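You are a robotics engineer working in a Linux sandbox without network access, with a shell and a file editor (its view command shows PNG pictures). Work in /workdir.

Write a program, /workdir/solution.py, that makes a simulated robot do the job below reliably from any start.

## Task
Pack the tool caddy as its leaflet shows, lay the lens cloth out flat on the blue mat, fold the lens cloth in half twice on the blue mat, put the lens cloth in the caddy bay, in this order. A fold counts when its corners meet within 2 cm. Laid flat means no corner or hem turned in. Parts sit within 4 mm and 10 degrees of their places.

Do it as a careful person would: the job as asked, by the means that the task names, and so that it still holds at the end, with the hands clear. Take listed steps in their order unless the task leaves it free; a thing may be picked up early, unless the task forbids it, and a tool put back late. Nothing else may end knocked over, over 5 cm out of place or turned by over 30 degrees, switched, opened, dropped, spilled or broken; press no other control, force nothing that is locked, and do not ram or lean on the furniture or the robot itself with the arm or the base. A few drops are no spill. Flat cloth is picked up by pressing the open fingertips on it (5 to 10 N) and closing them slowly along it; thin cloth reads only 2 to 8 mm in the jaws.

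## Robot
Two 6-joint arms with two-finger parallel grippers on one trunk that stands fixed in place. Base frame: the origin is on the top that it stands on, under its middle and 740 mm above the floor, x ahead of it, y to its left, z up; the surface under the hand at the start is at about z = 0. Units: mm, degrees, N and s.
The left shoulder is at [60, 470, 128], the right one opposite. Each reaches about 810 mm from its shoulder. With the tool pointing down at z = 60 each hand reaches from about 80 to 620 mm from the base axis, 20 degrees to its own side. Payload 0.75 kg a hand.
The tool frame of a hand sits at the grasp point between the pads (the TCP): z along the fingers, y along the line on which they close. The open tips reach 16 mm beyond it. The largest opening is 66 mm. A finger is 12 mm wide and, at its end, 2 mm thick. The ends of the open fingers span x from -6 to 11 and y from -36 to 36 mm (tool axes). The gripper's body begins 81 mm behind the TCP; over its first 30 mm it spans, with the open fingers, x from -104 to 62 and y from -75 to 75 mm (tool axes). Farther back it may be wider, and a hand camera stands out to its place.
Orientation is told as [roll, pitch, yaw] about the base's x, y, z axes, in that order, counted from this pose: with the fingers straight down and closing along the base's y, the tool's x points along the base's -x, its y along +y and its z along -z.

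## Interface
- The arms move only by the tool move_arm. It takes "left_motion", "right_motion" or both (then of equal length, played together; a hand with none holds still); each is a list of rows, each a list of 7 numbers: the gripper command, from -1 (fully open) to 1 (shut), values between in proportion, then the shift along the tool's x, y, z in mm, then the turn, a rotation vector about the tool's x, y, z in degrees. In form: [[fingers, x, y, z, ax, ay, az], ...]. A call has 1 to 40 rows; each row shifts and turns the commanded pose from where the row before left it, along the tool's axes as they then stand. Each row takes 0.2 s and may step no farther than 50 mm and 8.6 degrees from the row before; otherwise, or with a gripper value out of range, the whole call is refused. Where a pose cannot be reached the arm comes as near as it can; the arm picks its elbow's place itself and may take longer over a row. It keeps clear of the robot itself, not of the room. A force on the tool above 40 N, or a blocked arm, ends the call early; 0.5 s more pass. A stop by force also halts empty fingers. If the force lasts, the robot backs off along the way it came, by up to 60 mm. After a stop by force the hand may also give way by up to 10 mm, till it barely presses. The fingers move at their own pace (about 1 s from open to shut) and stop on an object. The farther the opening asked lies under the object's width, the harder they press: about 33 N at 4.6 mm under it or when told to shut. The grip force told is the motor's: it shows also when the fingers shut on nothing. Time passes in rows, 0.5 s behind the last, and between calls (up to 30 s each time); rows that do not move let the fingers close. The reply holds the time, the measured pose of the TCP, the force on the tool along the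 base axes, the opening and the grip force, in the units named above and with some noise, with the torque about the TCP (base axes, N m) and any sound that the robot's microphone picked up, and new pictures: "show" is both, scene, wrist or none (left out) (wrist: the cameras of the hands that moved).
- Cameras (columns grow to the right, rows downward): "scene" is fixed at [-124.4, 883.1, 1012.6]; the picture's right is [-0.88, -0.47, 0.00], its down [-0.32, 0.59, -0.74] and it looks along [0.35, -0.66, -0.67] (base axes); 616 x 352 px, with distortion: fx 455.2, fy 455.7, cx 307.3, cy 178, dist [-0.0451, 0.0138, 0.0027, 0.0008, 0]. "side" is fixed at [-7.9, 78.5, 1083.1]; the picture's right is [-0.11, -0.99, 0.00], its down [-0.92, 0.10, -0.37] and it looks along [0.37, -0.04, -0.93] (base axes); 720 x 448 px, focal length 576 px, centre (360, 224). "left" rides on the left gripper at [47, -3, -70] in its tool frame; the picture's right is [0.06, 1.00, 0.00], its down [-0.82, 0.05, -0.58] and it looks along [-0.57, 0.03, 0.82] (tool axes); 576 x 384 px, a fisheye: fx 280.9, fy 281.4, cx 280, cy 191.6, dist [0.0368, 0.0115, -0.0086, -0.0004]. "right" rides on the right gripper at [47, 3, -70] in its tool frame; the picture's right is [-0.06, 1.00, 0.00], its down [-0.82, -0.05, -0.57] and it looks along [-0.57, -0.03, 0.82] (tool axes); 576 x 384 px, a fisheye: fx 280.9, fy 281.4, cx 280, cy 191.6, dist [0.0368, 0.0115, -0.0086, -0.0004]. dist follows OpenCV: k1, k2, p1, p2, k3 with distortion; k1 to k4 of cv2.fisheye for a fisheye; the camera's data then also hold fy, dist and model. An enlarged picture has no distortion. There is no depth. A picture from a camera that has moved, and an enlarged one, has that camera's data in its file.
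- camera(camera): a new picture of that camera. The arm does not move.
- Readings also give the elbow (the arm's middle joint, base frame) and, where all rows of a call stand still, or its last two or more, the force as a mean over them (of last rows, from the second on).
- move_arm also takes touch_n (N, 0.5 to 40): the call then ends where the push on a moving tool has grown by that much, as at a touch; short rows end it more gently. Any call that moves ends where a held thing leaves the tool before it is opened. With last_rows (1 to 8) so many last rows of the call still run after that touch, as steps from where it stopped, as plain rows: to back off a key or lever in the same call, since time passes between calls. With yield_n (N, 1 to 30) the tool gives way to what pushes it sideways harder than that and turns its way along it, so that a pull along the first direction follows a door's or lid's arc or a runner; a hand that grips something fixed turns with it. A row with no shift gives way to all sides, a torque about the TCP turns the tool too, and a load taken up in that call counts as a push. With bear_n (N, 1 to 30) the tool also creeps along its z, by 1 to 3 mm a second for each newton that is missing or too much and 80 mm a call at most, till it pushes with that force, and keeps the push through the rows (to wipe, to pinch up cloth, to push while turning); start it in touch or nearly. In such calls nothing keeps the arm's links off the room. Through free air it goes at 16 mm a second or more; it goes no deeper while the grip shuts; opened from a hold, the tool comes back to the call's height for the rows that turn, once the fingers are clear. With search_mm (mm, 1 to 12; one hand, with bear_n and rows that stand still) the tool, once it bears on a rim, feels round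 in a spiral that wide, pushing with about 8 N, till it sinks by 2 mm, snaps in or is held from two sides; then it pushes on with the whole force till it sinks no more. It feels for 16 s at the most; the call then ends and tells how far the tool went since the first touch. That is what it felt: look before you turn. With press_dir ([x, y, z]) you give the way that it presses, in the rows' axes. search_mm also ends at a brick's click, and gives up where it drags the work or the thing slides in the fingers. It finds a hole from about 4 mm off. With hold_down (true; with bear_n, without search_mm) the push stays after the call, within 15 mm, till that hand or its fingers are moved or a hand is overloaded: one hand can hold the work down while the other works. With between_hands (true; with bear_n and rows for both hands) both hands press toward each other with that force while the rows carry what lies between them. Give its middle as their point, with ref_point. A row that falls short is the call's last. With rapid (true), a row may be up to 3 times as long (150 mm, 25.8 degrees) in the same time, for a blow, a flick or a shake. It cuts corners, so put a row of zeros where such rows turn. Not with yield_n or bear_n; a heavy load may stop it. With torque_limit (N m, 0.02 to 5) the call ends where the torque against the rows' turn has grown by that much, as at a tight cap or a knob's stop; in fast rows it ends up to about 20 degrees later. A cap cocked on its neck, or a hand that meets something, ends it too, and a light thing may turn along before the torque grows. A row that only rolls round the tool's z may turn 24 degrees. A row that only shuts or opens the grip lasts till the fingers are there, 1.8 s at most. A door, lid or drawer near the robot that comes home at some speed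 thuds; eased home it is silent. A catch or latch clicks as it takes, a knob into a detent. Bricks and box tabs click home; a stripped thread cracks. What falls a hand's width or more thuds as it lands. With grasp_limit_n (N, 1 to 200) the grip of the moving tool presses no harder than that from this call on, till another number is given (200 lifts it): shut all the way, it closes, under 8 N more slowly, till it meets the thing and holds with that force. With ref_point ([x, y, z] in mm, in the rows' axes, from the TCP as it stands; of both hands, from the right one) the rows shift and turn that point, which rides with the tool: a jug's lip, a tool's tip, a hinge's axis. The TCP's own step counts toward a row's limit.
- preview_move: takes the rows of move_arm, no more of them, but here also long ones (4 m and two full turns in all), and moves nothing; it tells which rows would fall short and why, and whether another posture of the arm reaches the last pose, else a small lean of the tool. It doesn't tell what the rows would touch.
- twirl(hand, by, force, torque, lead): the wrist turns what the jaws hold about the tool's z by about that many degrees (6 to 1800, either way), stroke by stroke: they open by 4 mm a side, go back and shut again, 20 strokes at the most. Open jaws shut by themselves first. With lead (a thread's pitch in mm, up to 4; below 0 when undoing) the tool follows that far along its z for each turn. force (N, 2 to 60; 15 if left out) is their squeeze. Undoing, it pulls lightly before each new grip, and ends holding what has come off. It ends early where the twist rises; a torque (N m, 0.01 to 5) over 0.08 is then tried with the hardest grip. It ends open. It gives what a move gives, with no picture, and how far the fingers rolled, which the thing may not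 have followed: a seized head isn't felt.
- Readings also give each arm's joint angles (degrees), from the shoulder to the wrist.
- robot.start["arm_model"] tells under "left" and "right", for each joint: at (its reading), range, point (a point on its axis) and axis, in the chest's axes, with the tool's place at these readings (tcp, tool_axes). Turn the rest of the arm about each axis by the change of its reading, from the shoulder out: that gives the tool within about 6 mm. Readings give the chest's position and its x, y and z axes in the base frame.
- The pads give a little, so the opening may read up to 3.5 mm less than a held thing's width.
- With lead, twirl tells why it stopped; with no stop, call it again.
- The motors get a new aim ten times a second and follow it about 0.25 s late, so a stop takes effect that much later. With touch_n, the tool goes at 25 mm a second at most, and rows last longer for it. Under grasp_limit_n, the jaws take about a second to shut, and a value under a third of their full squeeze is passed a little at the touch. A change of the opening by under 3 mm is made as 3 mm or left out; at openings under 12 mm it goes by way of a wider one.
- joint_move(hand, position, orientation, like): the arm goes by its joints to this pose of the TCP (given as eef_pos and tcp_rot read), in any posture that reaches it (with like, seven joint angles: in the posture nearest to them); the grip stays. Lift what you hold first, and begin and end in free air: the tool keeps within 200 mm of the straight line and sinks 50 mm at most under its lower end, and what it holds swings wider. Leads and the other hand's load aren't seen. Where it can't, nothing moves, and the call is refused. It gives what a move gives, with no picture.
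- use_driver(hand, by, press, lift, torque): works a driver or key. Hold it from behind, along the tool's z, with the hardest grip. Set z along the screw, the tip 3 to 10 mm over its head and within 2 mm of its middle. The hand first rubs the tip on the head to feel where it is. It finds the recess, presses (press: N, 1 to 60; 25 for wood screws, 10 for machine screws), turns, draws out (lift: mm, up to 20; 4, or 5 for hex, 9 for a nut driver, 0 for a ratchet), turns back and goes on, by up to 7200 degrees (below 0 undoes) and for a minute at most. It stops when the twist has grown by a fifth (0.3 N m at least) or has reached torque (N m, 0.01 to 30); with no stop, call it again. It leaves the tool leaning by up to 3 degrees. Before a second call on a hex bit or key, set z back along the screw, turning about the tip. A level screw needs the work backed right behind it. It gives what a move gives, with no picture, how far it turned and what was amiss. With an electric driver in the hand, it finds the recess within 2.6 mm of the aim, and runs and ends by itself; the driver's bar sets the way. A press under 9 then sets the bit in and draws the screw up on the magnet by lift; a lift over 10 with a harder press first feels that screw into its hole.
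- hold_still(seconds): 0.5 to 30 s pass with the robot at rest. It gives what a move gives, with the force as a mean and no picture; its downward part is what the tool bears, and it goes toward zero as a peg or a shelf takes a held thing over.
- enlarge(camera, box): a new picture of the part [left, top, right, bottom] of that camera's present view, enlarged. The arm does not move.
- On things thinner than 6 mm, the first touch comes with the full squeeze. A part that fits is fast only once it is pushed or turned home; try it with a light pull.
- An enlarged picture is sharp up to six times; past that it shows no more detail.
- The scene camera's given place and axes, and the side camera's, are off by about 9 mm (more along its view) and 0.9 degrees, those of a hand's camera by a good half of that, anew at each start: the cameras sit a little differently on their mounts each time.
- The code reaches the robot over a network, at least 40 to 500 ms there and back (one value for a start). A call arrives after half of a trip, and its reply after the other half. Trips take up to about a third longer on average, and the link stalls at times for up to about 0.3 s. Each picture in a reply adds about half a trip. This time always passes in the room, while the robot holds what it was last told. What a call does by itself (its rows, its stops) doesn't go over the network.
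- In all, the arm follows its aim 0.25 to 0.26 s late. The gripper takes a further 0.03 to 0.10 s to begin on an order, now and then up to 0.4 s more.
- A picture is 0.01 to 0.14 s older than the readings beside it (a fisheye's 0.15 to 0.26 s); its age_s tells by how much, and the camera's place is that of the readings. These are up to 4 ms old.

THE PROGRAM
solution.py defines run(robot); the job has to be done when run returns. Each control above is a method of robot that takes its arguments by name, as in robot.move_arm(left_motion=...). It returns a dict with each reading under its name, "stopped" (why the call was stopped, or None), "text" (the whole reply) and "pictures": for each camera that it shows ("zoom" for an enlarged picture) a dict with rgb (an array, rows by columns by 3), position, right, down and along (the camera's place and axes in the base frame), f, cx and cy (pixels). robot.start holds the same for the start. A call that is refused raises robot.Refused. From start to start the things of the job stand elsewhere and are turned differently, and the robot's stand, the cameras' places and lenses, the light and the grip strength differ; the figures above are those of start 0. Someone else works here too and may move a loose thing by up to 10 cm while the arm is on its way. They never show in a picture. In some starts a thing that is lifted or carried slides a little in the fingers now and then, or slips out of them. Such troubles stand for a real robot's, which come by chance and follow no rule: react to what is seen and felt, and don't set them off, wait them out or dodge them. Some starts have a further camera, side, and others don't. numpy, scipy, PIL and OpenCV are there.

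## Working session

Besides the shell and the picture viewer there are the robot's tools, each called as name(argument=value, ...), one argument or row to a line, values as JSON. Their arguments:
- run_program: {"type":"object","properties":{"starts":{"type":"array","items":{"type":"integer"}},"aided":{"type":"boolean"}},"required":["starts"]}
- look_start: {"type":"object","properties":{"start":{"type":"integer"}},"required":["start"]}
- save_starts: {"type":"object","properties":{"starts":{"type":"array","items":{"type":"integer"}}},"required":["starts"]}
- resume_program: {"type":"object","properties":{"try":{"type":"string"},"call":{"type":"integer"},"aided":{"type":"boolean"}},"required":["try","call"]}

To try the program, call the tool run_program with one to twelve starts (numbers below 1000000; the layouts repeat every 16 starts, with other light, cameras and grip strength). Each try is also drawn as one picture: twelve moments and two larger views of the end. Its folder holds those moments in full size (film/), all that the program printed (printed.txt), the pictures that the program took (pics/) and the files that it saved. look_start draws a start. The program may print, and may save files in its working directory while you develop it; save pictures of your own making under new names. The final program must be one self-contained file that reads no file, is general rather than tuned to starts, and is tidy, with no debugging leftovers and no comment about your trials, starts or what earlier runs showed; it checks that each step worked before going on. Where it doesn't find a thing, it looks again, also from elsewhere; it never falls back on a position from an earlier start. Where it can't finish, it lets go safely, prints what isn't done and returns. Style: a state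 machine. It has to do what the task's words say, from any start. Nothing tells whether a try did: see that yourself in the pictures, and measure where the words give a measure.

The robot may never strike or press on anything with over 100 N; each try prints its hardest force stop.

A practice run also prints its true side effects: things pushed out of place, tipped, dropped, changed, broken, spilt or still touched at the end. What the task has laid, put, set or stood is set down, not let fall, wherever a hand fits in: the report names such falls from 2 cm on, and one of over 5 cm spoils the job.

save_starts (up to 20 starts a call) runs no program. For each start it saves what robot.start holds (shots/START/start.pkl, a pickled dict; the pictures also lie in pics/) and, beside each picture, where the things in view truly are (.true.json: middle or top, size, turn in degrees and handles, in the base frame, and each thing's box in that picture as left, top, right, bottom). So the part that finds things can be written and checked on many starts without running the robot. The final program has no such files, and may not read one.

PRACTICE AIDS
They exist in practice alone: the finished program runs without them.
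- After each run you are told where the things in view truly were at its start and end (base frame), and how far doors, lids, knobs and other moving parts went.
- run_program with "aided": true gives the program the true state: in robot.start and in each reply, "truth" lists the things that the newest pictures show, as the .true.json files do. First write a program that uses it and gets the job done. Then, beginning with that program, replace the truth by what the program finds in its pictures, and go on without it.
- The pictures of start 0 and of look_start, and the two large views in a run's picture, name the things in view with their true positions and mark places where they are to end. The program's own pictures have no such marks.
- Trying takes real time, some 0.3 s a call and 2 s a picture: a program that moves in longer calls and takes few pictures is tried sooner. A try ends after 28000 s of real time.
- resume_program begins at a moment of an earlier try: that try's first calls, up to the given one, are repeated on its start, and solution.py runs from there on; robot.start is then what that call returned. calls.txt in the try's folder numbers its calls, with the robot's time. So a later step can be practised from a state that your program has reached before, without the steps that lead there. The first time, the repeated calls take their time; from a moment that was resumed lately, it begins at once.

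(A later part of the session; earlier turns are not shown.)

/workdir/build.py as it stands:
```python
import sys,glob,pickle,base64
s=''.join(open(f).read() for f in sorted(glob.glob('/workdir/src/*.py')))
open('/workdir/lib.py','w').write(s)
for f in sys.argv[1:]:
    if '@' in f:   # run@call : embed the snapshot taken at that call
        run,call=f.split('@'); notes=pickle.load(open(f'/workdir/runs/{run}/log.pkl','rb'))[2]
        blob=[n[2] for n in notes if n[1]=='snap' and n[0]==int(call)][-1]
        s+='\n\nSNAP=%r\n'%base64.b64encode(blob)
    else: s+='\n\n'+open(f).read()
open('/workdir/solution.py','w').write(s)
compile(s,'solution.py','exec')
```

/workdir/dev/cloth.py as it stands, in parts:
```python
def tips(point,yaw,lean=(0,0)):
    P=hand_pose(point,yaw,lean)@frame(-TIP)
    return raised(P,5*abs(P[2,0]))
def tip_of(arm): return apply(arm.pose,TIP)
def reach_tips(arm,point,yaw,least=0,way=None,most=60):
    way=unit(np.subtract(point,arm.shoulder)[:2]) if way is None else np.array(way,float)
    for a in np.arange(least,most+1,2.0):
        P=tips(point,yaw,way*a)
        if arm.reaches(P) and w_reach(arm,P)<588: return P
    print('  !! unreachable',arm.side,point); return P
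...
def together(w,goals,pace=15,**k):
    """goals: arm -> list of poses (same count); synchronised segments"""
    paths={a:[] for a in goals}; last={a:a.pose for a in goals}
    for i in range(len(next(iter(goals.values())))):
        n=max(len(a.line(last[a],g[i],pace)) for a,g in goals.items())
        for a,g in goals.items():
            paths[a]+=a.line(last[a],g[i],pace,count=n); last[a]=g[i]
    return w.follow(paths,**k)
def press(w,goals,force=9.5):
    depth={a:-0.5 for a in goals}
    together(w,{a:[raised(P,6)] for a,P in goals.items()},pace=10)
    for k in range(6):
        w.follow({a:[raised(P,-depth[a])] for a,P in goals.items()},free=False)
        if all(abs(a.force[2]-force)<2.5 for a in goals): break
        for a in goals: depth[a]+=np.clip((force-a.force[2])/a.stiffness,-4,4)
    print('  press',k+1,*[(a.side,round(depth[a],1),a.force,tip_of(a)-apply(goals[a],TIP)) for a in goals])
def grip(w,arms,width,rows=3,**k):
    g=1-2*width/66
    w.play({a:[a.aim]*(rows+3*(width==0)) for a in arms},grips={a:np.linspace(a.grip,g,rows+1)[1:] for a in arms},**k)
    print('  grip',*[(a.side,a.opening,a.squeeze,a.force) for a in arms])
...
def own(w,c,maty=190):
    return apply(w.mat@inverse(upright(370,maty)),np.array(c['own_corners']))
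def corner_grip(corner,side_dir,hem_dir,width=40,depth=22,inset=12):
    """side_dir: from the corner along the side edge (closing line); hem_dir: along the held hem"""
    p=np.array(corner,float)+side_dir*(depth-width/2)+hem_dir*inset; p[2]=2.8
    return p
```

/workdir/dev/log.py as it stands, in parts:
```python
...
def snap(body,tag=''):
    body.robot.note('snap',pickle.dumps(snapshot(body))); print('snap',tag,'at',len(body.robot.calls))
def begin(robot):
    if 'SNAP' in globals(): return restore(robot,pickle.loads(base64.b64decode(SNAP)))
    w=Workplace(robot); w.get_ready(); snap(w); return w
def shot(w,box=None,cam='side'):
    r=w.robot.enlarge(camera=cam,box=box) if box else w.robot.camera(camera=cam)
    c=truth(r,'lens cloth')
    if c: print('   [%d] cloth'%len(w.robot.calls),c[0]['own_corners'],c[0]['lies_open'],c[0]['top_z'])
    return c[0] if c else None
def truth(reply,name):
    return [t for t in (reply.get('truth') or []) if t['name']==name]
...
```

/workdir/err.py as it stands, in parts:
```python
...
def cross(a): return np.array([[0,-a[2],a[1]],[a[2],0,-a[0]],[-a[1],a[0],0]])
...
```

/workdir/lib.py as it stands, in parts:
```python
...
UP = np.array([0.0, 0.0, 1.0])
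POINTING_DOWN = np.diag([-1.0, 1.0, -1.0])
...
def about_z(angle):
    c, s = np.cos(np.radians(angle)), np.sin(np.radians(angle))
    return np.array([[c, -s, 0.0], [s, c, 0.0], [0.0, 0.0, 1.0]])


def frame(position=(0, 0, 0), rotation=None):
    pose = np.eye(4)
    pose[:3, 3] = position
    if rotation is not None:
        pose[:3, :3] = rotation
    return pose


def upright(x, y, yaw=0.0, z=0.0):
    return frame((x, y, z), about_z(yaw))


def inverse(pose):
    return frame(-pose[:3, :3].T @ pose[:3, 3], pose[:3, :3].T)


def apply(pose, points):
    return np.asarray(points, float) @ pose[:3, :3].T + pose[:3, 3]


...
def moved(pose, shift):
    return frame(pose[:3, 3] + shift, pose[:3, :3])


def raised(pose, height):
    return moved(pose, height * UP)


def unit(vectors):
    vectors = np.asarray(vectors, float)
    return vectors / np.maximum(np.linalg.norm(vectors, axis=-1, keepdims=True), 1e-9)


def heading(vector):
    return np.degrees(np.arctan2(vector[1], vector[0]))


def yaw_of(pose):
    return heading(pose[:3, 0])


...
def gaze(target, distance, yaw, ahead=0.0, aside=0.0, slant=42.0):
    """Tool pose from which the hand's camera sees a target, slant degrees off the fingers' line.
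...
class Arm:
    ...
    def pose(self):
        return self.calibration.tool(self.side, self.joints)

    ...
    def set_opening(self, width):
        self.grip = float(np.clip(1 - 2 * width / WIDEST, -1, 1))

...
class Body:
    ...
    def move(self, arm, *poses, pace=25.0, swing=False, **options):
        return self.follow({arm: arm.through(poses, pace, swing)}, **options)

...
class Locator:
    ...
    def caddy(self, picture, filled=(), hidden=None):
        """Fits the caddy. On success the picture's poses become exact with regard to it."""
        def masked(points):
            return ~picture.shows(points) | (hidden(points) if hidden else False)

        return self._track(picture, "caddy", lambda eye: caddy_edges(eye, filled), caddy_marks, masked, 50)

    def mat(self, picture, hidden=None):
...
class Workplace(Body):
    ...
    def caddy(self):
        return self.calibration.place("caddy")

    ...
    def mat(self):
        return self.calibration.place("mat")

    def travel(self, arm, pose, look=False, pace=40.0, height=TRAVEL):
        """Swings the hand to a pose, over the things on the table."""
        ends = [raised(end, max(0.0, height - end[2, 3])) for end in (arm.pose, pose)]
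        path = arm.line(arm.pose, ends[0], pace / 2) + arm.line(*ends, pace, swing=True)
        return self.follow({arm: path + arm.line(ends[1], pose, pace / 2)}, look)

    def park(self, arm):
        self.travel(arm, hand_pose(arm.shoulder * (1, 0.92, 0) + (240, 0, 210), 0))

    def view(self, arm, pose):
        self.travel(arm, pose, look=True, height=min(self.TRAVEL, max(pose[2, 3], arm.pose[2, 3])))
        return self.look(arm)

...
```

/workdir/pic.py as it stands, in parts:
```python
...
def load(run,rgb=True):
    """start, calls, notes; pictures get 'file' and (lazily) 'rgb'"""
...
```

View /workdir/tmp/a.png

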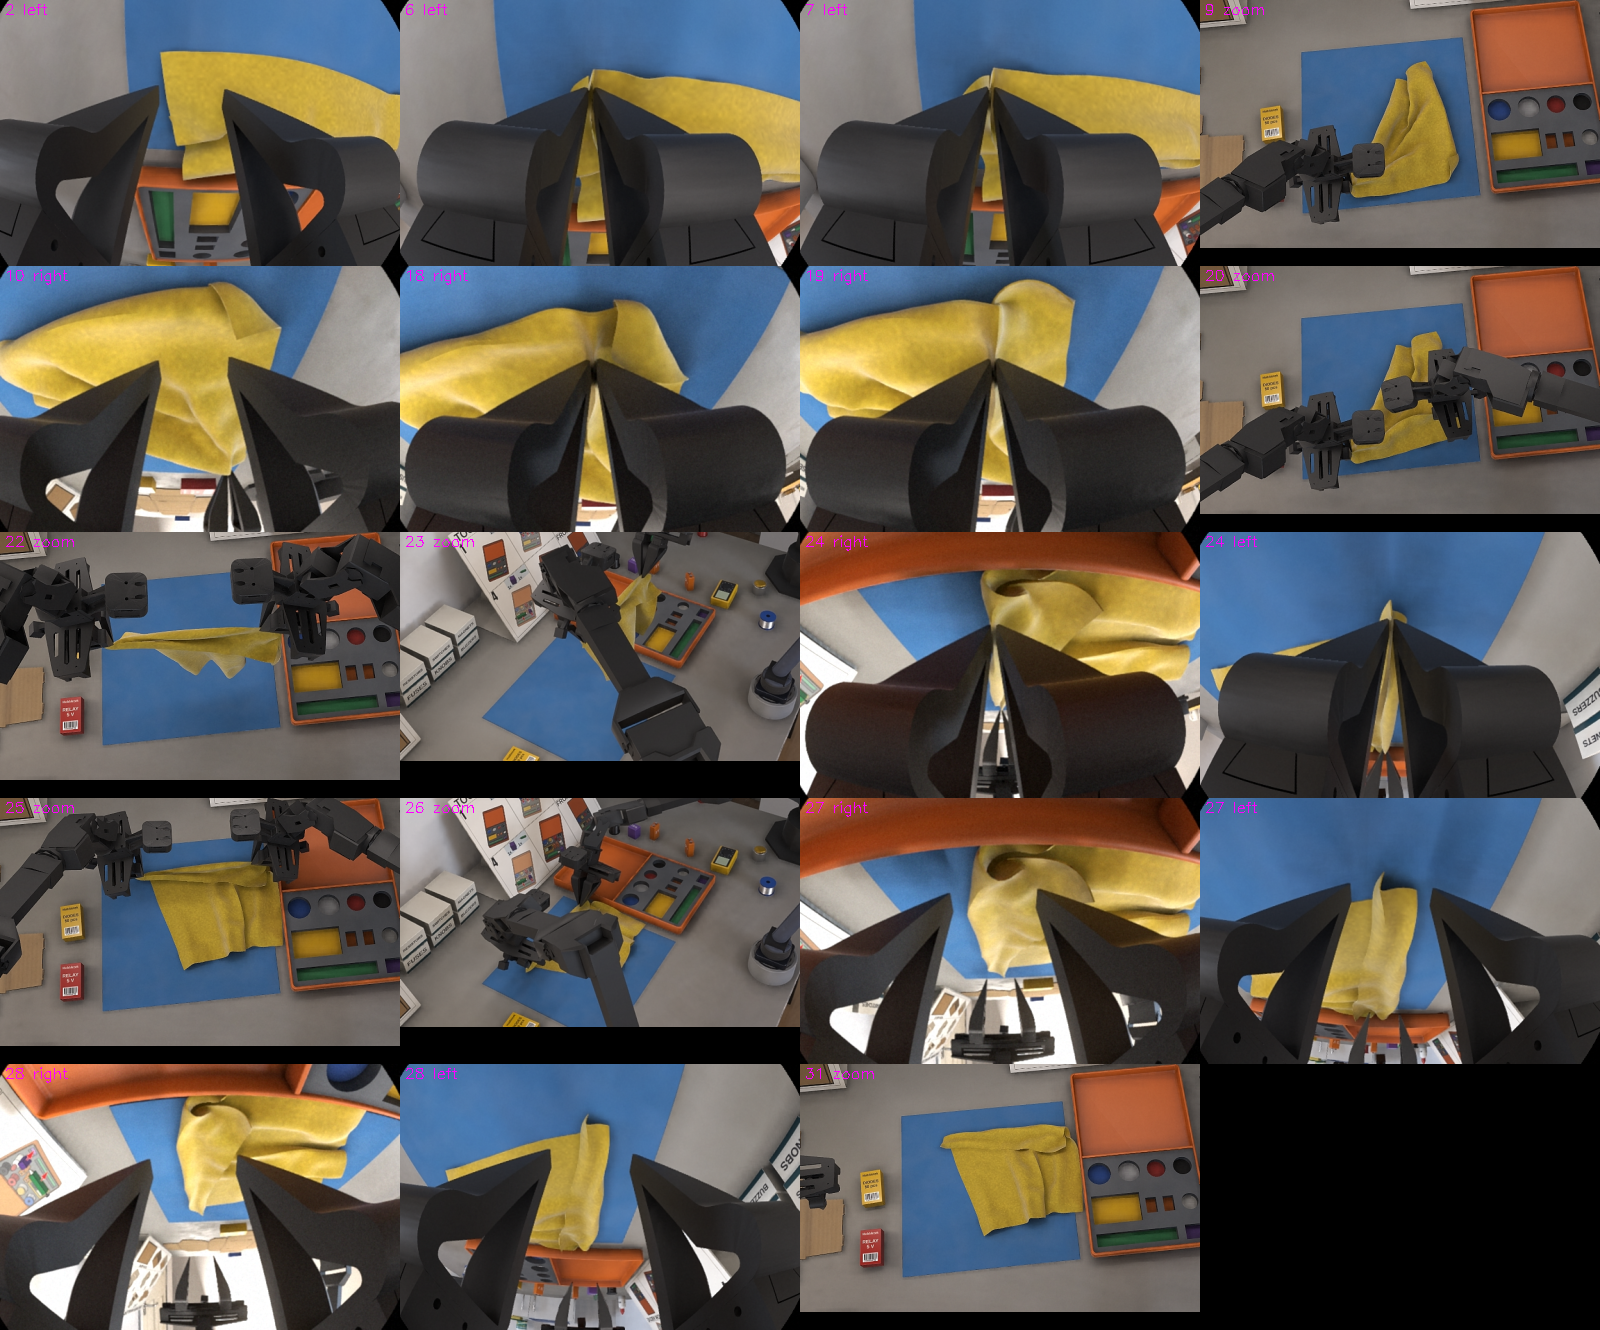

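```bash
cd /workdir
cat > dev/cl5.py <<'E'
def trial(robot):
    w=begin(robot); R,L=w.right,w.left; m=w.mat[:3,3]
    T=truth(robot.start,'lens cloth')[0]; C=np.array(T['own_corners'])
    maty=truth(w.reply,'blue mat') or truth(robot.start,'blue mat'); maty=maty[0]['top'][1] if maty else round(m[1]/50-.8)*50+40
    var={203:0,179:1,191:2}.get(int(C[0][0]),3); W=(24,24,32,28)[var]; FLAP=4; print('variant',var,W,maty)
    cam='side' if 'side' in robot.start['pictures'] else 'scene'
    def see(park=True):
        c=shot(w,[150,140,450,380] if cam=='side' else None,cam)
        if c is None:
            w.view(L,gaze(m,330,-70,-20)); c=truth(w.reply,'lens cloth')[0]; print('   cloth',c['own_corners'],c['lies_open'],c['top_z'])
        return own(w,c,maty),c['lies_open']
    def overview():
        w.park(R); w.view(L,gaze(m-(20,20,0),300,-70,-25,slant=40)); return see()
    C=apply(w.caddy@inverse(upright(392,maty-280)),C)
    end=(C[2]+C[3])/2; along=unit((C[0]+C[1])/2-end); spot=end+16*along; spot[2]=1; yaw=heading(-along)
    P=tips(spot,yaw); w.travel(R,raised(P,50),look=True); press(w,{R:P}); grip(w,[R],0)
    w.move(R,raised(P,30),tips(spot+(-90,0,150),yaw),reach_tips(R,(330,-350,350),yaw,20),pace=30)
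    hd=-15 if maty>150 else -5; d=about_z(hd)[:,0]; wide=np.array([245,m[1]-(55 if maty>150 else 35),0])
    def at(s,z): return reach_tips(R,wide+s*d+z*UP,hd)
    w.move(R,at(-30,340),swing=True,pace=35)
    w.move(R,*[at(s,z) for s,z in [(-30,235),(50,165),(140,80),(200,30),(222,12)]],pace=25); grip(w,[R],50,1)
    w.move(R,R.pose@frame((0,0,-80)),pace=25)
    C,op=overview(); snap(w)
    def grab(arm,corner,nxt,sign):
        sd=unit((nxt-corner)*(1,1,0)); hd=np.cross(UP,sd)*sign
        arm.set_opening(W); yaw=heading(hd)
        P=reach_tips(arm,corner_grip(corner,sd,hd,W,W+FLAP+1,11),yaw,0,hd[:2])
        w.travel(arm,raised(P,35),look=True,height=90); press(w,{arm:P}); grip(w,[arm],0,2)
        w.move(arm,raised(P,12),pace=8,look=True); print('  holds',arm.side,arm.opening); return arm.opening>0.8
    def hem(C):
        i=int(np.argmin([C[k][0]+C[(k+1)%4][0] for k in range(4)])); a,b=i,(i+1)%4; na,nb=(i-1)%4,(i+2)%4
        return (a,na,b,nb) if C[a][1]>C[b][1] else (b,nb,a,na)
    def both(pts,yr,yl,**k):
        together(w,{R:[reach_tips(R,(x,yr,z),90,10,unit((0.25,1))) for x,z in pts],L:[tips((x,yl,z),-90,(0,-10)) for x,z in pts]},**k)
    def let_go():
        grip(w,[R,L],24,1,look=True); together(w,{a:[moved(a.pose,(12,0,10)),moved(a.pose,(12,0,70))] for a in (R,L)},pace=20)
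    for it in range(3):
        l,ln,r,rn=hem(C)
        if not grab(L,C[l],C[ln],-1): return
        gap=np.linalg.norm(C[l]-C[r])
        if gap<200:
            w.move(L,tips(tip_of(L)+(0,max(0,140-gap),3),yaw_of(L.pose@frame(rotation=POINTING_DOWN)),(0,-30)),pace=12); C,_=see()
        if not grab(R,C[r],C[rn],1): return
        yr=m[1]-143+11+(10 if maty<150 else 0); yl=yr+214; far=468-W-FLAP
        both([(250,50),(240,150),(195,250)],yr,yl,pace=25); shot(w,None,'scene')
        both([(180,215),(265,150),(370,60),(far-20,16),(far,9)],yr,yl,pace=20); see(); let_go()
        C,op=overview(); snap(w)
        if op>0.9: break
    else: return
    l,ln,r,rn=hem(C)
    if not grab(L,C[l],C[ln],-1) or not grab(R,C[r],C[rn],1): return
    def arc(a,start,goal,yaw,lean,way):
        span_=np.linalg.norm((goal-start)[:2])
        return [reach_tips(a,(start+(goal-start)*s)*(1,1,0)+UP*(h*span_+z),yaw,lean,way) for s,h,z in [(.12,.16,10),(.35,.36,8),(.5,.42,8),(.65,.34,8),(.88,.12,10),(1,0,11)]]
    goal={a:C[n]+unit(C[c]-C[n])*(W+FLAP-6)+unit(C[o]-C[n])*11 for a,c,n,o in ((L,l,ln,rn),(R,r,rn,ln))}
    together(w,{R:arc(R,tip_of(R),goal[R],90,10,unit((0.25,1))),L:arc(L,tip_of(L),goal[L],-90,10,(0,-1))},pace=15); see(); let_go()
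    C,op=overview(); snap(w); print('FOLD1',np.linalg.norm(C[l]-C[ln]),np.linalg.norm(C[r]-C[rn]))
    sd=unit((C[rn]-C[ln])*(1,1,0)); back=np.cross(sd,UP); W2=W+6
    P=tips((C[ln]+back*60+sd*(W2/2+FLAP+2))*(1,1,0)+3.5*UP,heading(-back)); L.set_opening(W2)
    w.travel(L,raised(P,35),look=True,height=90); press(w,{L:P}); grip(w,[L],0,2); w.move(L,raised(P,15),pace=8,look=True); print('  holds',L.opening); see()
    w.move(L,*arc(L,tip_of(L),C[rn]+back*60-sd*(W2+FLAP-6)+3*UP,heading(-back),0,None),pace=15); see()
    grip(w,[L],24,1,look=True); w.move(L,moved(L.pose,(0,-12,10)),moved(L.pose,(0,-12,70)),pace=20)
    C,op=overview(); snap(w); print('FOLD2',[round(np.linalg.norm(a-b)) for a,b in itertools.combinations(C,2)])
E
python3 build.py dev/log.py dev/cloth.py dev/cl5.py; python3 - <<'E'
import json,glob,pickle
for s in range(16):
    st=pickle.load(open(f'/workdir/shots/{s}/start.pkl','rb'))
    T={}
    for f in glob.glob(f'/workdir/shots/{s}/pics/*.true.json'):
        d=json.load(open(f)); d=d if isinstance(d,list) else d['things']
        for t in d: T[t['name']]=t
    print(s,'side' in st['pictures'],T['blue mat']['top'][1],T['lens cloth']['own_corners'])
E
```

```text
0 True 190.0 [[203.0, -391.0, 1.0], [212.0, -504.0, 1.0], [451.0, -471.0, 1.0], [439.0, -394.0, 1.0]]
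1 True 90.0 [[179.0, -535.0, 1.0], [191.0, -646.0, 1.0], [429.0, -610.0, 1.0], [415.0, -529.0, 1.0]]
2 True 90.0 [[191.0, -524.0, 1.0], [191.0, -637.0, 1.0], [432.0, -622.0, 1.0], [426.0, -541.0, 1.0]]
3 True 140.0 [[204.0, -484.0, 1.0], [224.0, -597.0, 1.0], [458.0, -540.0, 1.0], [439.0, -465.0, 1.0]]
4 True 140.0 [[177.0, -484.0, 1.0], [188.0, -598.0, 1.0], [426.0, -560.0, 1.0], [413.0, -481.0, 1.0]]
5 True 190.0 [[179.0, -413.0, 1.0], [181.0, -527.0, 1.0], [422.0, -507.0, 1.0], [414.0, -428.0, 1.0]]
6 True 90.0 [[203.0, -491.0, 1.0], [212.0, -603.0, 1.0], [452.0, -571.0, 1.0], [439.0, -493.0, 1.0]]
7 True 140.0 [[261.0, -452.0, 1.0], [260.0, -566.0, 1.0], [501.0, -552.0, 1.0], [495.0, -473.0, 1.0]]
8 True 140.0 [[203.0, -441.0, 1.0], [212.0, -554.0, 1.0], [451.0, -521.0, 1.0], [439.0, -444.0, 1.0]]
9 True 140.0 [[214.0, -480.0, 1.0], [240.0, -589.0, 1.0], [471.0, -519.0, 1.0], [447.0, -444.0, 1.0]]
10 True 90.0 [[198.0, -543.0, 1.0], [211.0, -655.0, 1.0], [449.0, -612.0, 1.0], [433.0, -534.0, 1.0]]
11 True 140.0 [[203.0, -441.0, 1.0], [212.0, -553.0, 1.0], [451.0, -521.0, 1.0], [439.0, -443.0, 1.0]]
12 True 140.0 [[175.0, -471.0, 1.0], [192.0, -582.0, 1.0], [428.0, -531.0, 1.0], [410.0, -453.0, 1.0]]
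13 True 140.0 [[181.0, -471.0, 1.0], [185.0, -584.0, 1.0], [426.0, -559.0, 1.0], [417.0, -483.0, 1.0]]
14 True 140.0 [[187.0, -462.0, 1.0], [182.0, -575.0, 1.0], [423.0, -572.0, 1.0], [420.0, -494.0, 1.0]]
15 True 140.0 [[203.0, -441.0, 1.0], [212.0, -554.0, 1.0], [451.0, -521.0, 1.0], [439.0, -444.0, 1.0]]
```

```bash
cd /workdir && sed -i "s/var={203:0,179:1,191:2}.get(int(C\[0\]\[0\]),3); W=(24,24,32,28)\[var\]/var=int(C[0][1]); W={-391:24,-535:24,-484:30,-491:30,-413:20,-441:24}[var]/" dev/cl5.py && python3 build.py dev/log.py dev/cloth.py dev/cl5.py
```

```text
(no output)
```

run_program(
  starts=[0,1,3,5,6,8],
  aided=true,
)

```text
start 0: the program ran to its end; ended at 190 s after 61 calls; force stops 0; side effects: sc cloth is still touched; picture: runs/012_start0/film.png
truly, at the start (base frame, mm): solder pump middle [511.0, -397.0, 11.0], turned 91.0 degrees; tip pack middle [489.0, -264.0, 17.0], turned 170.0 degrees; pocket multimeter middle [224.0, -276.0, 15.0], turned -86.0 degrees; meter battery middle [436.0, -285.0, 24.0], turned -5.0 degrees; meter battery middle [322.0, -268.0, 24.0], turned 44.0 degrees; flux bottle middle [621.0, -468.0, 39.0], turned 178.0 degrees; solder spool middle [91.0, -232.0, 15.0], turned -4.0 degrees; tip cleaner middle [152.0, -346.0, 14.0], turned 83.0 degrees; wire spool middle [394.0, -521.0, 17.0], turned -64.0 degrees; wire spool middle [547.0, -254.0, 17.0], turned -142.0 degrees; lens cloth middle [325.0, -440.0, 11.0], its own corners [[203.0, -391.0, 1.0], [212.0, -504.0, 1.0], [451.0, -471.0, 1.0], [439.0, -394.0, 1.0]], 42% lying open; blue mat top [370.0, 190.0, 2.0], turned -90.0 degrees; caddy bay top [482.0, -90.0, 7.0], turned -90.0 degrees; diode box middle [380.0, 395.0, 11.0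], turned -86.0 degrees; brown mailer right inner wall middle [320.0, 478.0, 2.0], turned to 0.0 degrees (shut 90.0, open 0.0); brown mailer right back ear middle [402.0, 551.0, 2.0], turned to 0.0 degrees (shut 90.0, open 0.0)
truly, at the end (base frame, mm): solder pump middle [511.0, -397.0, 11.0], turned 91.0 degrees; tip pack middle [489.0, -264.0, 17.0], turned 170.0 degrees; pocket multimeter middle [224.0, -276.0, 15.0], turned -86.0 degrees; meter battery middle [436.0, -285.0, 24.0], turned -5.0 degrees; meter battery middle [322.0, -268.0, 24.0], turned 44.0 degrees; flux bottle middle [621.0, -468.0, 39.0], turned 178.0 degrees; solder spool middle [91.0, -232.0, 15.0], turned -4.0 degrees; tip cleaner middle [152.0, -346.0, 14.0], turned 83.0 degrees; wire spool middle [394.0, -521.0, 17.0], turned -64.0 degrees; wire spool middle [547.0, -254.0, 17.0], turned -142.0 degrees; lens cloth middle [354.0, 111.0, 11.0], its own corners [[268.0, 217.0, 7.0], [231.0, 63.0, 3.0], [474.0, 71.0, 3.0], [465.0, 105.0, 3.0]], 46% lying open; blue mat top [370.0, 190.0, 2.0], turned -90.0 degrees; caddy bay top [482.0, -90.0, 7.0], turned -90.0 degrees; relay box middle [270.0, 395.0, 11.0], turned -90.0 degrees; tool caddy middle [392.0, -90.0, 14.0], turned -90.0 degrees; diode box middle [380.0, 395.0, 11.0], turned -86.0 degrees
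truly, parts that move: brown mailer right inner wall turns from 90 (shut) to 0 (open) degrees: 0 at the start, 0 to 0 on the way, 0 at the end; brown mailer right back ear turns from 90 (shut) to 0 (open) degrees: 0 at the start, 0 to 0 on the way, 0 at the end
snap  at 26
variant -391 24 190.0
  press 5 ('right', np.float64(3.0), array([-3.61, -0.43, 10.19]), array([ 1.27, -0.31,  0.79]))
  grip ('right', 3.0, 32.7, array([-2.3 , -0.93, 10.46]))
  grip ('right', 50.2, 0.0, array([2.12, 3.54, 1.  ]))
   [42] cloth [[251.0, 170.0, 3.0], [231.0, 63.0, 3.0], [474.0, 70.0, 3.0], [474.0, 97.0, 17.0]] 0.35 42.0
snap  at 42
  press 2 ('left', np.float64(2.4), array([-0.32,  0.25, 10.9 ]), array([ 0.11, -0.48,  0.47]))
  call 47 move_arm stopped: stopped in row 1 (left hand): the held thing left the tool; the commanded pose is now the measured one
  grip ('left', 10.6, 1.9, array([0. , 0.9, 0.2]))
  holds left 1.5
   [51] cloth [[272.0, 207.0, 15.0], [231.0, 63.0, 3.0], [474.0, 70.0, 3.0], [470.0, 101.0, 3.0]] 0.41 41.0
  press 6 ('right', np.float64(-24.5), array([ -3.68, -12.59,  18.03]), array([ 2.95,  9.94, 58.79]))
  grip ('right', 0.0, 25.4, array([ -3.65, -12.92,  18.44]))
  holds right 0.0

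start 1: the program ran to its end; ended at 199 s after 69 calls; force stops 8, the hardest at 47 N; side effects: sc cloth is still touched; picture: runs/012_start1/film.png
truly, at the start (base frame, mm): solder pump middle [423.0, -408.0, 11.0], turned -97.0 degrees; tip pack middle [538.0, -457.0, 17.0], turned 162.0 degrees; pocket multimeter middle [241.0, -380.0, 15.0], turned -46.0 degrees; meter battery middle [639.0, -443.0, 24.0], turned -21.0 degrees; meter battery middle [577.0, -504.0, 24.0], turned -34.0 degrees; flux bottle middle [545.0, -391.0, 39.0], turned -72.0 degrees; solder spool middle [342.0, -369.0, 15.0], turned 3.0 degrees; tip cleaner middle [347.0, -437.0, 14.0], turned 28.0 degrees; wire spool middle [484.0, -615.0, 17.0], turned 62.0 degrees; wire spool middle [668.0, -599.0, 17.0], turned -53.0 degrees; lens cloth middle [302.0, -583.0, 9.0], its own corners [[179.0, -535.0, 1.0], [191.0, -646.0, 1.0], [429.0, -610.0, 1.0], [415.0, -529.0, 1.0]], 42% lying open; blue mat top [370.0, 90.0, 2.0], turned -90.0 degrees; caddy bay top [482.0, -190.0, 7.0], turned -90.0 degrees; brown mailer right back ear middle [401.0, 452.0, 2.0], turned to 0.0 degrees (shut 90.0, open 0.0); brown mailer right outer wall middle [320.0, 443.0, 2.0], turned to -0.0 degrees (shut 90.0, open 0.0); brown mailer right lid wing middle [485.0, 462.0, 2.0], turned to 0.0 degrees (shut 90.0, open 0.0)
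truly, at the end (base frame, mm): solder pump middle [423.0, -408.0, 11.0], turned -97.0 degrees; tip pack middle [538.0, -457.0, 17.0], turned 162.0 degrees; pocket multimeter middle [241.0, -380.0, 15.0], turned -46.0 degrees; meter battery middle [639.0, -443.0, 24.0], turned -21.0 degrees; meter battery middle [577.0, -504.0, 24.0], turned -34.0 degrees; flux bottle middle [545.0, -391.0, 39.0], turned -72.0 degrees; solder spool middle [342.0, -369.0, 15.0], turned 3.0 degrees; wire spool middle [484.0, -615.0, 17.0], turned 62.0 degrees; wire spool middle [668.0, -599.0, 17.0], turned -53.0 degrees; lens cloth middle [358.0, 70.0, 8.0], its own corners [[281.0, 190.0, 2.0], [238.0, 24.0, 3.0], [483.0, 42.0, 3.0], [442.0, 54.0, 3.0]], 57% lying open; blue mat top [370.0, 90.0, 2.0], turned -90.0 degrees; caddy bay top [482.0, -190.0, 7.0], turned -90.0 degrees; relay box middle [270.0, 295.0, 11.0], turned -90.0 degrees; diode box middle [380.0, 295.0, 11.0], turned -86.0 degrees; brown mailer right inner wall middle [320.0, 378.0, 2.0], turned to 0.0 degrees (shut 90.0, open 0.0); brown mailer right wall top middle [320.0, 410.0, 2.0], turned to 0.0 degrees (shut 90.0, open 0.0)
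truly, parts that move: brown mailer right back ear turns from 90 (shut) to 0 (open) degrees: 0 at the start, 0 to 0 on the way, 0 at the end; brown mailer right outer wall turns from 90 (shut) to 0 (open) degrees: -0 at the start, -0 to -0 on the way, -0 at the end; brown mailer right lid wing turns from 90 (shut) to 0 (open) degrees: 0 at the start, 0 to 0 on the way, 0 at the end; brown mailer right wall top turns from 90 (shut) to 0 (open) degrees: 0 at the start, 0 to 0 on the way, 0 at the end; brown mailer right inner wall turns from 90 (shut) to 0 (open) degrees: 0 at the start, 0 to 0 on the way, 0 at the end
ight', 3.3, 8.7, array([ 2.22, -1.81,  9.9 ]))
  grip ('right', 49.5, 0.1, array([-0.46, -0.15,  0.15]))
   [42] cloth [[249.0, 80.0, 3.0], [238.0, 18.0, 3.0], [483.0, 32.0, 3.0], [477.0, 51.0, 3.0]] 0.34 35.0
snap  at 42
  press 2 ('left', np.float64(3.2), array([-2.75,  3.97, 11.62]), array([-0.11, -0.61,  0.36]))
  call 47 move_arm stopped: stopped in row 1 (left hand): the held thing left the tool; the commanded pose is now the measured one
  grip ('left', 10.5, 1.1, array([0.9, 0.8, 0.8]))
  holds left 2.1
   [51] cloth [[266.0, 154.0, 18.0], [239.0, 17.0, 3.0], [483.0, 41.0, 3.0], [461.0, 47.0, 3.0]] 0.55 25.0
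  call 52 move_arm stopped: stopped in row 18 (right hand): the force on the tool passed its limit at 43 N (the readings are from after the stop) (hand on the other arm); the commanded pose is now the measured one
  call 54 move_arm stopped: stopped in row 9 (right hand): the force on the tool passed its limit at 45 N (the readings are from after the stop) (hand on the other arm); the commanded pose is now the measured one
  call 56 move_arm stopped: stopped in row 4 (right hand): the force on the tool passed its limit at 42 N (the readings are from after the stop) (hand on the other arm); the commanded pose is now the measured one
  call 58 move_arm stopped: stopped in row 4 (right hand): the force on the tool passed its limit at 40 N (the readings are from after the stop) (hand on the other arm); the commanded pose is now the measured one
  call 60 move_arm stopped: stopped in row 4 (right hand): the force on the tool passed its limit at 43 N (the readings are from after the stop) (hand on the other arm); the commanded pose is now the measured one
  call 62 move_arm stopped: stopped in row 4 (right hand): the force on the tool passed its limit at 45 N (the readings are from after the stop) (hand on the other arm); the commanded pose is now the measured one
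  call 64 move_arm stopped: stopped in row 4 (right hand): the force on the tool passed its limit at 47 N (the readings are from after the stop) (hand on the other arm); the commanded pose is now the measured one
  call 66 move_arm stopped: stopped in row 4 (right hand): the force on the tool passed its limit at 47 N (the readings are from after the stop) (hand on the other arm); the commanded pose is now the measured one
  press 6 ('right', np.float64(23.5), array([-0.4, -1.3, -0.6]), array([25.66, 11.56, 42.5 ]))
  grip ('right', 0.0, 20.2, array([ 0.41,  0.08, -0.04]))
  holds right 0.0

start 3: the program ran to its end; ended at 172 s after 49 calls; force stops 0; side effects: none; picture: runs/012_start3/film.png
truly, at the start (base frame, mm): solder pump middle [458.0, -351.0, 11.0], turned -91.0 degrees; tip pack middle [428.0, -565.0, 17.0], turned 172.0 degrees; pocket multimeter middle [121.0, -300.0, 15.0], turned -65.0 degrees; meter battery middle [501.0, -455.0, 24.0], turned 43.0 degrees; meter battery middle [531.0, -319.0, 24.0], turned -20.0 degrees; flux bottle middle [398.0, -382.0, 39.0], turned 126.0 degrees; solder spool middle [323.0, -344.0, 15.0], turned 113.0 degrees; tip cleaner middle [507.0, -389.0, 14.0], turned 89.0 degrees; wire spool middle [353.0, -282.0, 17.0], turned -88.0 degrees; wire spool middle [652.0, -392.0, 17.0], turned 71.0 degrees; lens cloth middle [330.0, -523.0, 12.0], its own corners [[204.0, -484.0, 1.0], [224.0, -597.0, 1.0], [458.0, -540.0, 1.0], [439.0, -465.0, 1.0]], 42% lying open; blue mat top [370.0, 140.0, 2.0], turned -90.0 degrees; caddy bay top [482.0, -140.0, 7.0], turned -90.0 degrees; brown mailer right back ear middle [401.0, 502.0, 2.0], turned to 0.0 degrees (shut 90.0, open 0.0); brown mailer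 right wall top middle [320.0, 460.0, 2.0], turned to 0.0 degrees (shut 90.0, open 0.0); brown mailer right outer wall middle [320.0, 493.0, 2.0], turned to -0.0 degrees (shut 90.0, open 0.0)
truly, at the end (base frame, mm): solder pump middle [458.0, -351.0, 11.0], turned -91.0 degrees; tip pack middle [428.0, -563.0, 17.0], turned 167.0 degrees; pocket multimeter middle [121.0, -300.0, 15.0], turned -65.0 degrees; meter battery middle [501.0, -455.0, 24.0], turned 43.0 degrees; meter battery middle [531.0, -319.0, 24.0], turned -20.0 degrees; flux bottle middle [398.0, -382.0, 39.0], turned 126.0 degrees; solder spool middle [323.0, -344.0, 15.0], turned 113.0 degrees; tip cleaner middle [507.0, -389.0, 14.0], turned 89.0 degrees; wire spool middle [353.0, -282.0, 17.0], turned -88.0 degrees; wire spool middle [652.0, -392.0, 17.0], turned 71.0 degrees; lens cloth middle [358.0, 81.0, 10.0], its own corners [[258.0, 180.0, 3.0], [236.0, 58.0, 3.0], [479.0, 91.0, 3.0], [477.0, 99.0, 3.0]], 40% lying open; blue mat top [370.0, 140.0, 2.0], turned -90.0 degrees; caddy bay top [482.0, -140.0, 7.0], turned -90.0 degrees; relay box middle [270.0, 345.0, 11.0], turned -90.0 degrees; diode box middle [380.0, 345.0, 11.0], turned -86.0 degrees; tool caddy middle [392.0, -140.0, 14.0], turned -90.0 degrees
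truly, parts that move: brown mailer right back ear turns from 90 (shut) to 0 (open) degrees: 0 at the start, 0 to 0 on the way, 0 at the end; brown mailer right wall top turns from 90 (shut) to 0 (open) degrees: 0 at the start, 0 to 0 on the way, 0 at the end; brown mailer right outer wall turns from 90 (shut) to 0 (open) degrees: -0 at the start, -0 to -0 on the way, -0 at the end; brown mailer right inner wall turns from 90 (shut) to 0 (open) degrees: 0 at the start, 0 to 0 on the way, 0 at the end
snap  at 26
variant -484 30 140.0
  press 2 ('right', np.float64(1.5), array([-2.34,  0.85, 10.42]), array([1.44, 0.13, 1.42]))
  grip ('right', 3.0, 7.2, array([-2.05,  0.61, 10.11]))
  grip ('right', 50.0, 0.1, array([1.35, 3.87, 0.95]))
   [39] cloth [[249.0, 157.0, 3.0], [236.0, 59.0, 3.0], [479.0, 91.0, 3.0], [477.0, 98.0, 3.0]] 0.38 38.0
snap  at 39
  press 6 ('left', np.float64(1.8), array([ 1.34, -1.45,  2.23]), array([ 0.61, -0.61,  1.82]))
  grip ('left', 0.0, 20.9, array([ 0.62, -1.  ,  0.14]))
  holds left 0.0

start 5: the program ran to its end; ended at 191 s after 56 calls; force stops 0; side effects: sc cloth is still touched; picture: runs/012_start5/film.png
truly, at the start (base frame, mm): solder pump middle [439.0, -313.0, 11.0], turned -93.0 degrees; tip pack middle [446.0, -495.0, 17.0], turned -10.0 degrees; pocket multimeter middle [310.0, -254.0, 15.0], turned -165.0 degrees; meter battery middle [184.0, -344.0, 24.0], turned -108.0 degrees; meter battery middle [538.0, -531.0, 24.0], turned 104.0 degrees; flux bottle middle [673.0, -387.0, 39.0], turned -160.0 degrees; solder spool middle [126.0, -315.0, 15.0], turned 118.0 degrees; tip cleaner middle [507.0, -291.0, 14.0], turned -162.0 degrees; wire spool middle [527.0, -421.0, 17.0], turned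 -87.0 degrees; wire spool middle [576.0, -388.0, 17.0], turned 83.0 degrees; lens cloth middle [298.0, -471.0, 12.0], its own corners [[179.0, -413.0, 1.0], [181.0, -527.0, 1.0], [422.0, -507.0, 1.0], [414.0, -428.0, 1.0]], 42% lying open; blue mat top [370.0, 190.0, 2.0], turned -90.0 degrees; caddy bay top [482.0, -90.0, 7.0], turned -90.0 degrees; diode box middle [380.0, 395.0, 11.0], turned -86.0 degrees; brown mailer right inner wall middle [320.0, 478.0, 2.0], turned to 0.0 degrees (shut 90.0, open 0.0); brown mailer right back ear middle [402.0, 551.0, 2.0], turned to 0.0 degrees (shut 90.0, open 0.0)
truly, at the end (base frame, mm): solder pump middle [439.0, -313.0, 11.0], turned -93.0 degrees; tip pack middle [446.0, -495.0, 17.0], turned -10.0 degrees; pocket multimeter middle [310.0, -254.0, 15.0], turned -165.0 degrees; meter battery middle [184.0, -344.0, 24.0], turned -108.0 degrees; meter battery middle [538.0, -531.0, 24.0], turned 104.0 degrees; flux bottle middle [673.0, -387.0, 39.0], turned -160.0 degrees; solder spool middle [126.0, -315.0, 15.0], turned 118.0 degrees; tip cleaner middle [507.0, -291.0, 14.0], turned -162.0 degrees; wire spool middle [527.0, -421.0, 17.0], turned -87.0 degrees; wire spool middle [576.0, -388.0, 17.0], turned 83.0 degrees; lens cloth middle [356.0, 88.0, 10.0], its own corners [[257.0, 189.0, 2.0], [236.0, 44.0, 3.0], [473.0, 71.0, 3.0], [457.0, 93.0, 3.0]], 53% lying open; blue mat top [370.0, 190.0, 2.0], turned -90.0 degrees; caddy bay top [482.0, -90.0, 7.0], turned -90.0 degrees; tool caddy middle [392.0, -90.0, 14.0], turned -90.0 degrees; relay box middle [270.0, 395.0, 11.0], turned -90.0 degrees; diode box middle [380.0, 395.0, 11.0], turned -86.0 degrees
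truly, parts that move: brown mailer right inner wall turns from 90 (shut) to 0 (open) degrees: 0 at the start, 0 to 0 on the way, 0 at the end; brown mailer right back ear turns from 90 (shut) to 0 (open) degrees: 0 at the start, 0 to 0 on the way, 0 at the end
snap  at 26
variant -413 20 190.0
  press 2 ('right', np.float64(1.5), array([-0.7 , -0.73,  9.96]), array([0.47, 0.03, 1.38]))
  grip ('right', 3.1, 8.8, array([ 1.05, -0.25, 11.32]))
  grip ('right', 49.9, 0.1, array([5.63, 8.22, 1.53]))
   [39] cloth [[245.0, 140.0, 3.0], [235.0, 43.0, 3.0], [473.0, 71.0, 3.0], [478.0, 85.0, 3.0]] 0.37 40.0
snap  at 39
  press 1 ('left', -0.5, array([ 0.67, -0.54,  7.04]), array([ 0.39, -0.28,  1.44]))
  grip ('left', 1.2, 33.0, array([0.41, 0.46, 8.62]))
  holds left 1.2
   [46] cloth [[261.0, 180.0, 13.0], [236.0, 44.0, 3.0], [473.0, 71.0, 3.0], [463.0, 90.0, 3.0]] 0.49 40.0
  press 6 ('right', np.float64(-24.5), array([ -0.61, -14.44,  19.47]), array([ 7.88,  9.04, 59.38]))
  grip ('right', 0.0, 23.1, array([ 2.19, -7.96, 23.09]))
  holds right 0.0

start 6: the program crashed; ended at 164 s after 51 calls; force stops 2, the hardest at 45 N; side effects: sc cloth is still touched; picture: runs/012_start6/film.png
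truly, at the start (base frame, mm): solder pump middle [428.0, -392.0, 11.0], turned 4.0 degrees; tip pack middle [570.0, -544.0, 17.0], turned -81.0 degrees; pocket multimeter middle [75.0, -260.0, 15.0], turned -152.0 degrees; meter battery middle [547.0, -495.0, 24.0], turned -94.0 degrees; meter battery middle [462.0, -331.0, 24.0], turned 77.0 degrees; flux bottle middle [492.0, -504.0, 39.0], turned -119.0 degrees; solder spool middle [250.0, -359.0, 15.0], turned 111.0 degrees; tip cleaner middle [645.0, -440.0, 14.0], turned 8.0 degrees; wire spool middle [361.0, -333.0, 17.0], turned -117.0 degrees; wire spool middle [706.0, -495.0, 17.0], turned 53.0 degrees; lens cloth middle [325.0, -540.0, 11.0], its own corners [[203.0, -491.0, 1.0], [212.0, -603.0, 1.0], [452.0, -571.0, 1.0], [439.0, -493.0, 1.0]], 42% lying open; blue mat top [370.0, 90.0, 2.0], turned -90.0 degrees; caddy bay top [482.0, -190.0, 7.0], turned -90.0 degrees; tool caddy middle [392.0, -190.0, 14.0], turned -90.0 degrees; relay box middle [270.0, 295.0, 11.0], turned -90.0 degrees; diode box middle [380.0, 295.0, 11.0], turned -86.0 degrees
truly, at the end (base frame, mm): solder pump middle [428.0, -392.0, 11.0], turned 4.0 degrees; tip pack middle [570.0, -544.0, 17.0], turned -81.0 degrees; pocket multimeter middle [75.0, -260.0, 15.0], turned -152.0 degrees; meter battery middle [547.0, -495.0, 24.0], turned -94.0 degrees; meter battery middle [462.0, -331.0, 24.0], turned 77.0 degrees; flux bottle middle [492.0, -504.0, 39.0], turned -119.0 degrees; solder spool middle [250.0, -359.0, 15.0], turned 111.0 degrees; tip cleaner middle [645.0, -440.0, 14.0], turned 8.0 degrees; wire spool middle [361.0, -333.0, 17.0], turned -117.0 degrees; wire spool middle [706.0, -495.0, 17.0], turned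 53.0 degrees; lens cloth middle [355.0, 37.0, 11.0], its own corners [[252.0, 112.0, 2.0], [250.0, -30.0, 3.0], [478.0, 38.0, 3.0], [456.0, 52.0, 3.0]], 49% lying open; blue mat top [370.0, 90.0, 2.0], turned -90.0 degrees; caddy bay top [482.0, -190.0, 7.0], turned -90.0 degrees; relay box middle [270.0, 295.0, 11.0], turned -90.0 degrees; tool caddy middle [392.0, -190.0, 14.0], turned -90.0 degrees; diode box middle [380.0, 295.0, 11.0], turned -86.0 degrees
truly, parts that move: brown mailer right outer wall turns from 90 (shut) to 0 (open) degrees: -0 at the start, -0 to -0 on the way, -0 at the end; brown mailer right wall top turns from 90 (shut) to 0 (open) degrees: 0 at the start, 0 to 0 on the way, 0 at the end; brown mailer right inner wall turns from 90 (shut) to 0 (open) degrees: 0 at the start, 0 to 0 on the way, 0 at the end
, np.float64(3.3), array([-0.34,  0.88, 10.18]), array([ 0.35, -0.88,  0.43]))
  grip ('left', 1.7, 29.8, array([-1.67,  0.76, 11.33]))
  holds left 1.7
   [47] cloth [[248.0, 103.0, 3.0], [251.0, -30.0, 3.0], [478.0, 38.0, 3.0], [461.0, 54.0, 3.0]] 0.46 40.0
  call 48 move_arm stopped: stopped in row 19 (right hand): the force on the tool passed its limit at 41 N (the readings are from after the stop) (hand on the other arm); the commanded pose is now the measured one
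  call 50 move_arm stopped: stopped in row 9 (right hand): the force on the tool passed its limit at 45 N (the readings are from after the stop) (hand on the other arm); the commanded pose is now the measured one
Traceback (most recent call last):
  File "solution.py", line 1074, in run
    try: trial(robot)
         ~~~~~^^^^^^^
  File "solution.py", line 1160, in trial
    if not grab(R,C[r],C[rn],1): return
           ~~~~^^^^^^^^^^^^^^^^
  File "solution.py", line 1145, in grab
    w.travel(arm,raised(P,35),look=True,height=90); press(w,{arm:P}); grip(w,[arm],0,2)
                                                    ~~~~~^^^^^^^^^^^
  File "solution.py", line 1099, in press
    together(w,{a:[raised(P,6)] for a,P in goals.items()},pace=10)
    ~~~~~~~~^^^^^^^^^^^^^^^^^^^^^^^^^^^^^^^^^^^^^^^^^^^^^^^^^^^^^^
  File "solution.py", line 1096, in together
    return w.follow(paths,**k)
           ~~~~~~~~^^^^^^^^^^^
  File "solution.py", line 690, in follow
    done = self.play({arm: arm.aims(poses, free) for arm, poses in paths.items()}, look, **options)
  File "solution.py", line 677, in play
    arm.reset_aim()
    ~~~~~~~~~~~~~^^
  File "solution.py", line 586, in reset_aim
    self.read(self.robot.joint_move(hand=self.side, position=pose[:3, 3].tolist(),
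              ~~~~~~~~~~~~~~~~~~~~~^^^^^^^^^^^^^^^^^^^^^^^^^^^^^^^^^^^^^^^^^^^^^^^
  File "solution.py", line 1040, in call
    r=getattr(self._robot,name)(**kw)
Refused: it found no way there; nothing moved

start 8: the program ran to its end; ended at 183 s after 52 calls; force stops 0; side effects: sc cloth is still touched; picture: runs/012_start8/film.png
truly, at the start (base frame, mm): solder pump middle [470.0, -368.0, 11.0], turned 78.0 degrees; tip pack middle [584.0, -387.0, 17.0], turned -149.0 degrees; pocket multimeter middle [124.0, -284.0, 15.0], turned 83.0 degrees; meter battery middle [559.0, -307.0, 24.0], turned -111.0 degrees; meter battery middle [500.0, -496.0, 24.0], turned 76.0 degrees; flux bottle middle [313.0, -312.0, 39.0], turned 57.0 degrees; solder spool middle [238.0, -386.0, 15.0], turned 105.0 degrees; tip cleaner middle [533.0, -448.0, 14.0], turned 95.0 degrees; wire spool middle [319.0, -378.0, 17.0], turned -98.0 degrees; wire spool middle [373.0, -300.0, 17.0], turned -118.0 degrees; lens cloth middle [325.0, -490.0, 11.0], its own corners [[203.0, -441.0, 1.0], [212.0, -554.0, 1.0], [451.0, -521.0, 1.0], [439.0, -444.0, 1.0]], 42% lying open; blue mat top [370.0, 140.0, 2.0], turned -90.0 degrees; caddy bay top [482.0, -140.0, 7.0], turned -90.0 degrees; brown mailer right back ear middle [402.0, 501.0, 2.0], turned to 0.0 degrees (shut 90.0, open 0.0); brown mailer right wall top middle [320.0, 460.0, 2.0], turned to 0.0 degrees (shut 90.0, open 0.0); brown mailer right outer wall middle [320.0, 492.0, 2.0], turned to -0.0 degrees (shut 90.0, open 0.0)
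truly, at the end (base frame, mm): solder pump middle [470.0, -368.0, 11.0], turned 78.0 degrees; tip pack middle [584.0, -387.0, 17.0], turned -149.0 degrees; pocket multimeter middle [124.0, -284.0, 15.0], turned 83.0 degrees; meter battery middle [559.0, -307.0, 24.0], turned -111.0 degrees; meter battery middle [500.0, -496.0, 24.0], turned 76.0 degrees; flux bottle middle [313.0, -312.0, 39.0], turned 57.0 degrees; solder spool middle [238.0, -386.0, 15.0], turned 105.0 degrees; tip cleaner middle [533.0, -448.0, 14.0], turned 95.0 degrees; wire spool middle [319.0, -378.0, 17.0], turned -98.0 degrees; wire spool middle [373.0, -300.0, 17.0], turned -118.0 degrees; lens cloth middle [350.0, 93.0, 12.0], its own corners [[256.0, 164.0, 8.0], [290.0, 39.0, 5.0], [478.0, 87.0, 3.0], [470.0, 113.0, 4.0]], 35% lying open; blue mat top [370.0, 140.0, 2.0], turned -90.0 degrees; caddy bay top [482.0, -140.0, 7.0], turned -90.0 degrees; relay box middle [270.0, 345.0, 11.0], turned -90.0 degrees; tool caddy middle [392.0, -140.0, 14.0], turned -90.0 degrees; diode box middle [380.0, 345.0, 11.0], turned -86.0 degrees
truly, parts that move: brown mailer right back ear turns from 90 (shut) to 0 (open) degrees: 0 at the start, 0 to 0 on the way, 0 at the end; brown mailer right wall top turns from 90 (shut) to 0 (open) degrees: 0 at the start, 0 to 0 on the way, 0 at the end; brown mailer right outer wall turns from 90 (shut) to 0 (open) degrees: -0 at the start, -0 to -0 on the way, -0 at the end; brown mailer right inner wall turns from 90 (shut) to 0 (open) degrees: 0 at the start, 0 to 0 on the way, 0 at the end
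snap  at 26
variant -441 24 140.0
  press 2 ('right', np.float64(1.4), array([-0.15,  1.53, 10.35]), array([1.71, 0.75, 0.51]))
  grip ('right', 3.4, 5.8, array([-0.44,  0.15, 11.36]))
  grip ('right', 49.6, 0.0, array([1.34, 3.2 , 1.27]))
   [39] cloth [[240.0, 148.0, 3.0], [289.0, 40.0, 5.0], [482.0, 84.0, 3.0], [478.0, 103.0, 6.0]] 0.3 38.0
snap  at 39
  press 1 ('left', -0.5, array([-0.23, -1.53,  7.79]), array([-0.38, -0.23,  1.83]))
  grip ('left', 6.7, 17.3, array([-1.15,  0.12, 11.16]))
  holds left 1.4
   [46] cloth [[257.0, 162.0, 9.0], [289.0, 40.0, 5.0], [478.0, 87.0, 3.0], [471.0, 113.0, 4.0]] 0.34 34.0
  press 1 ('right', -0.5, array([1.66, 4.47, 8.56]), array([-0.51, -1.22,  0.57]))
  grip ('right', 0.0, 26.0, array([-1.29,  2.77, 11.13]))
  call 51 move_arm stopped: stopped in row 4 (right hand): the held thing left the tool; the commanded pose is now the measured one
  holds right 0.0
```

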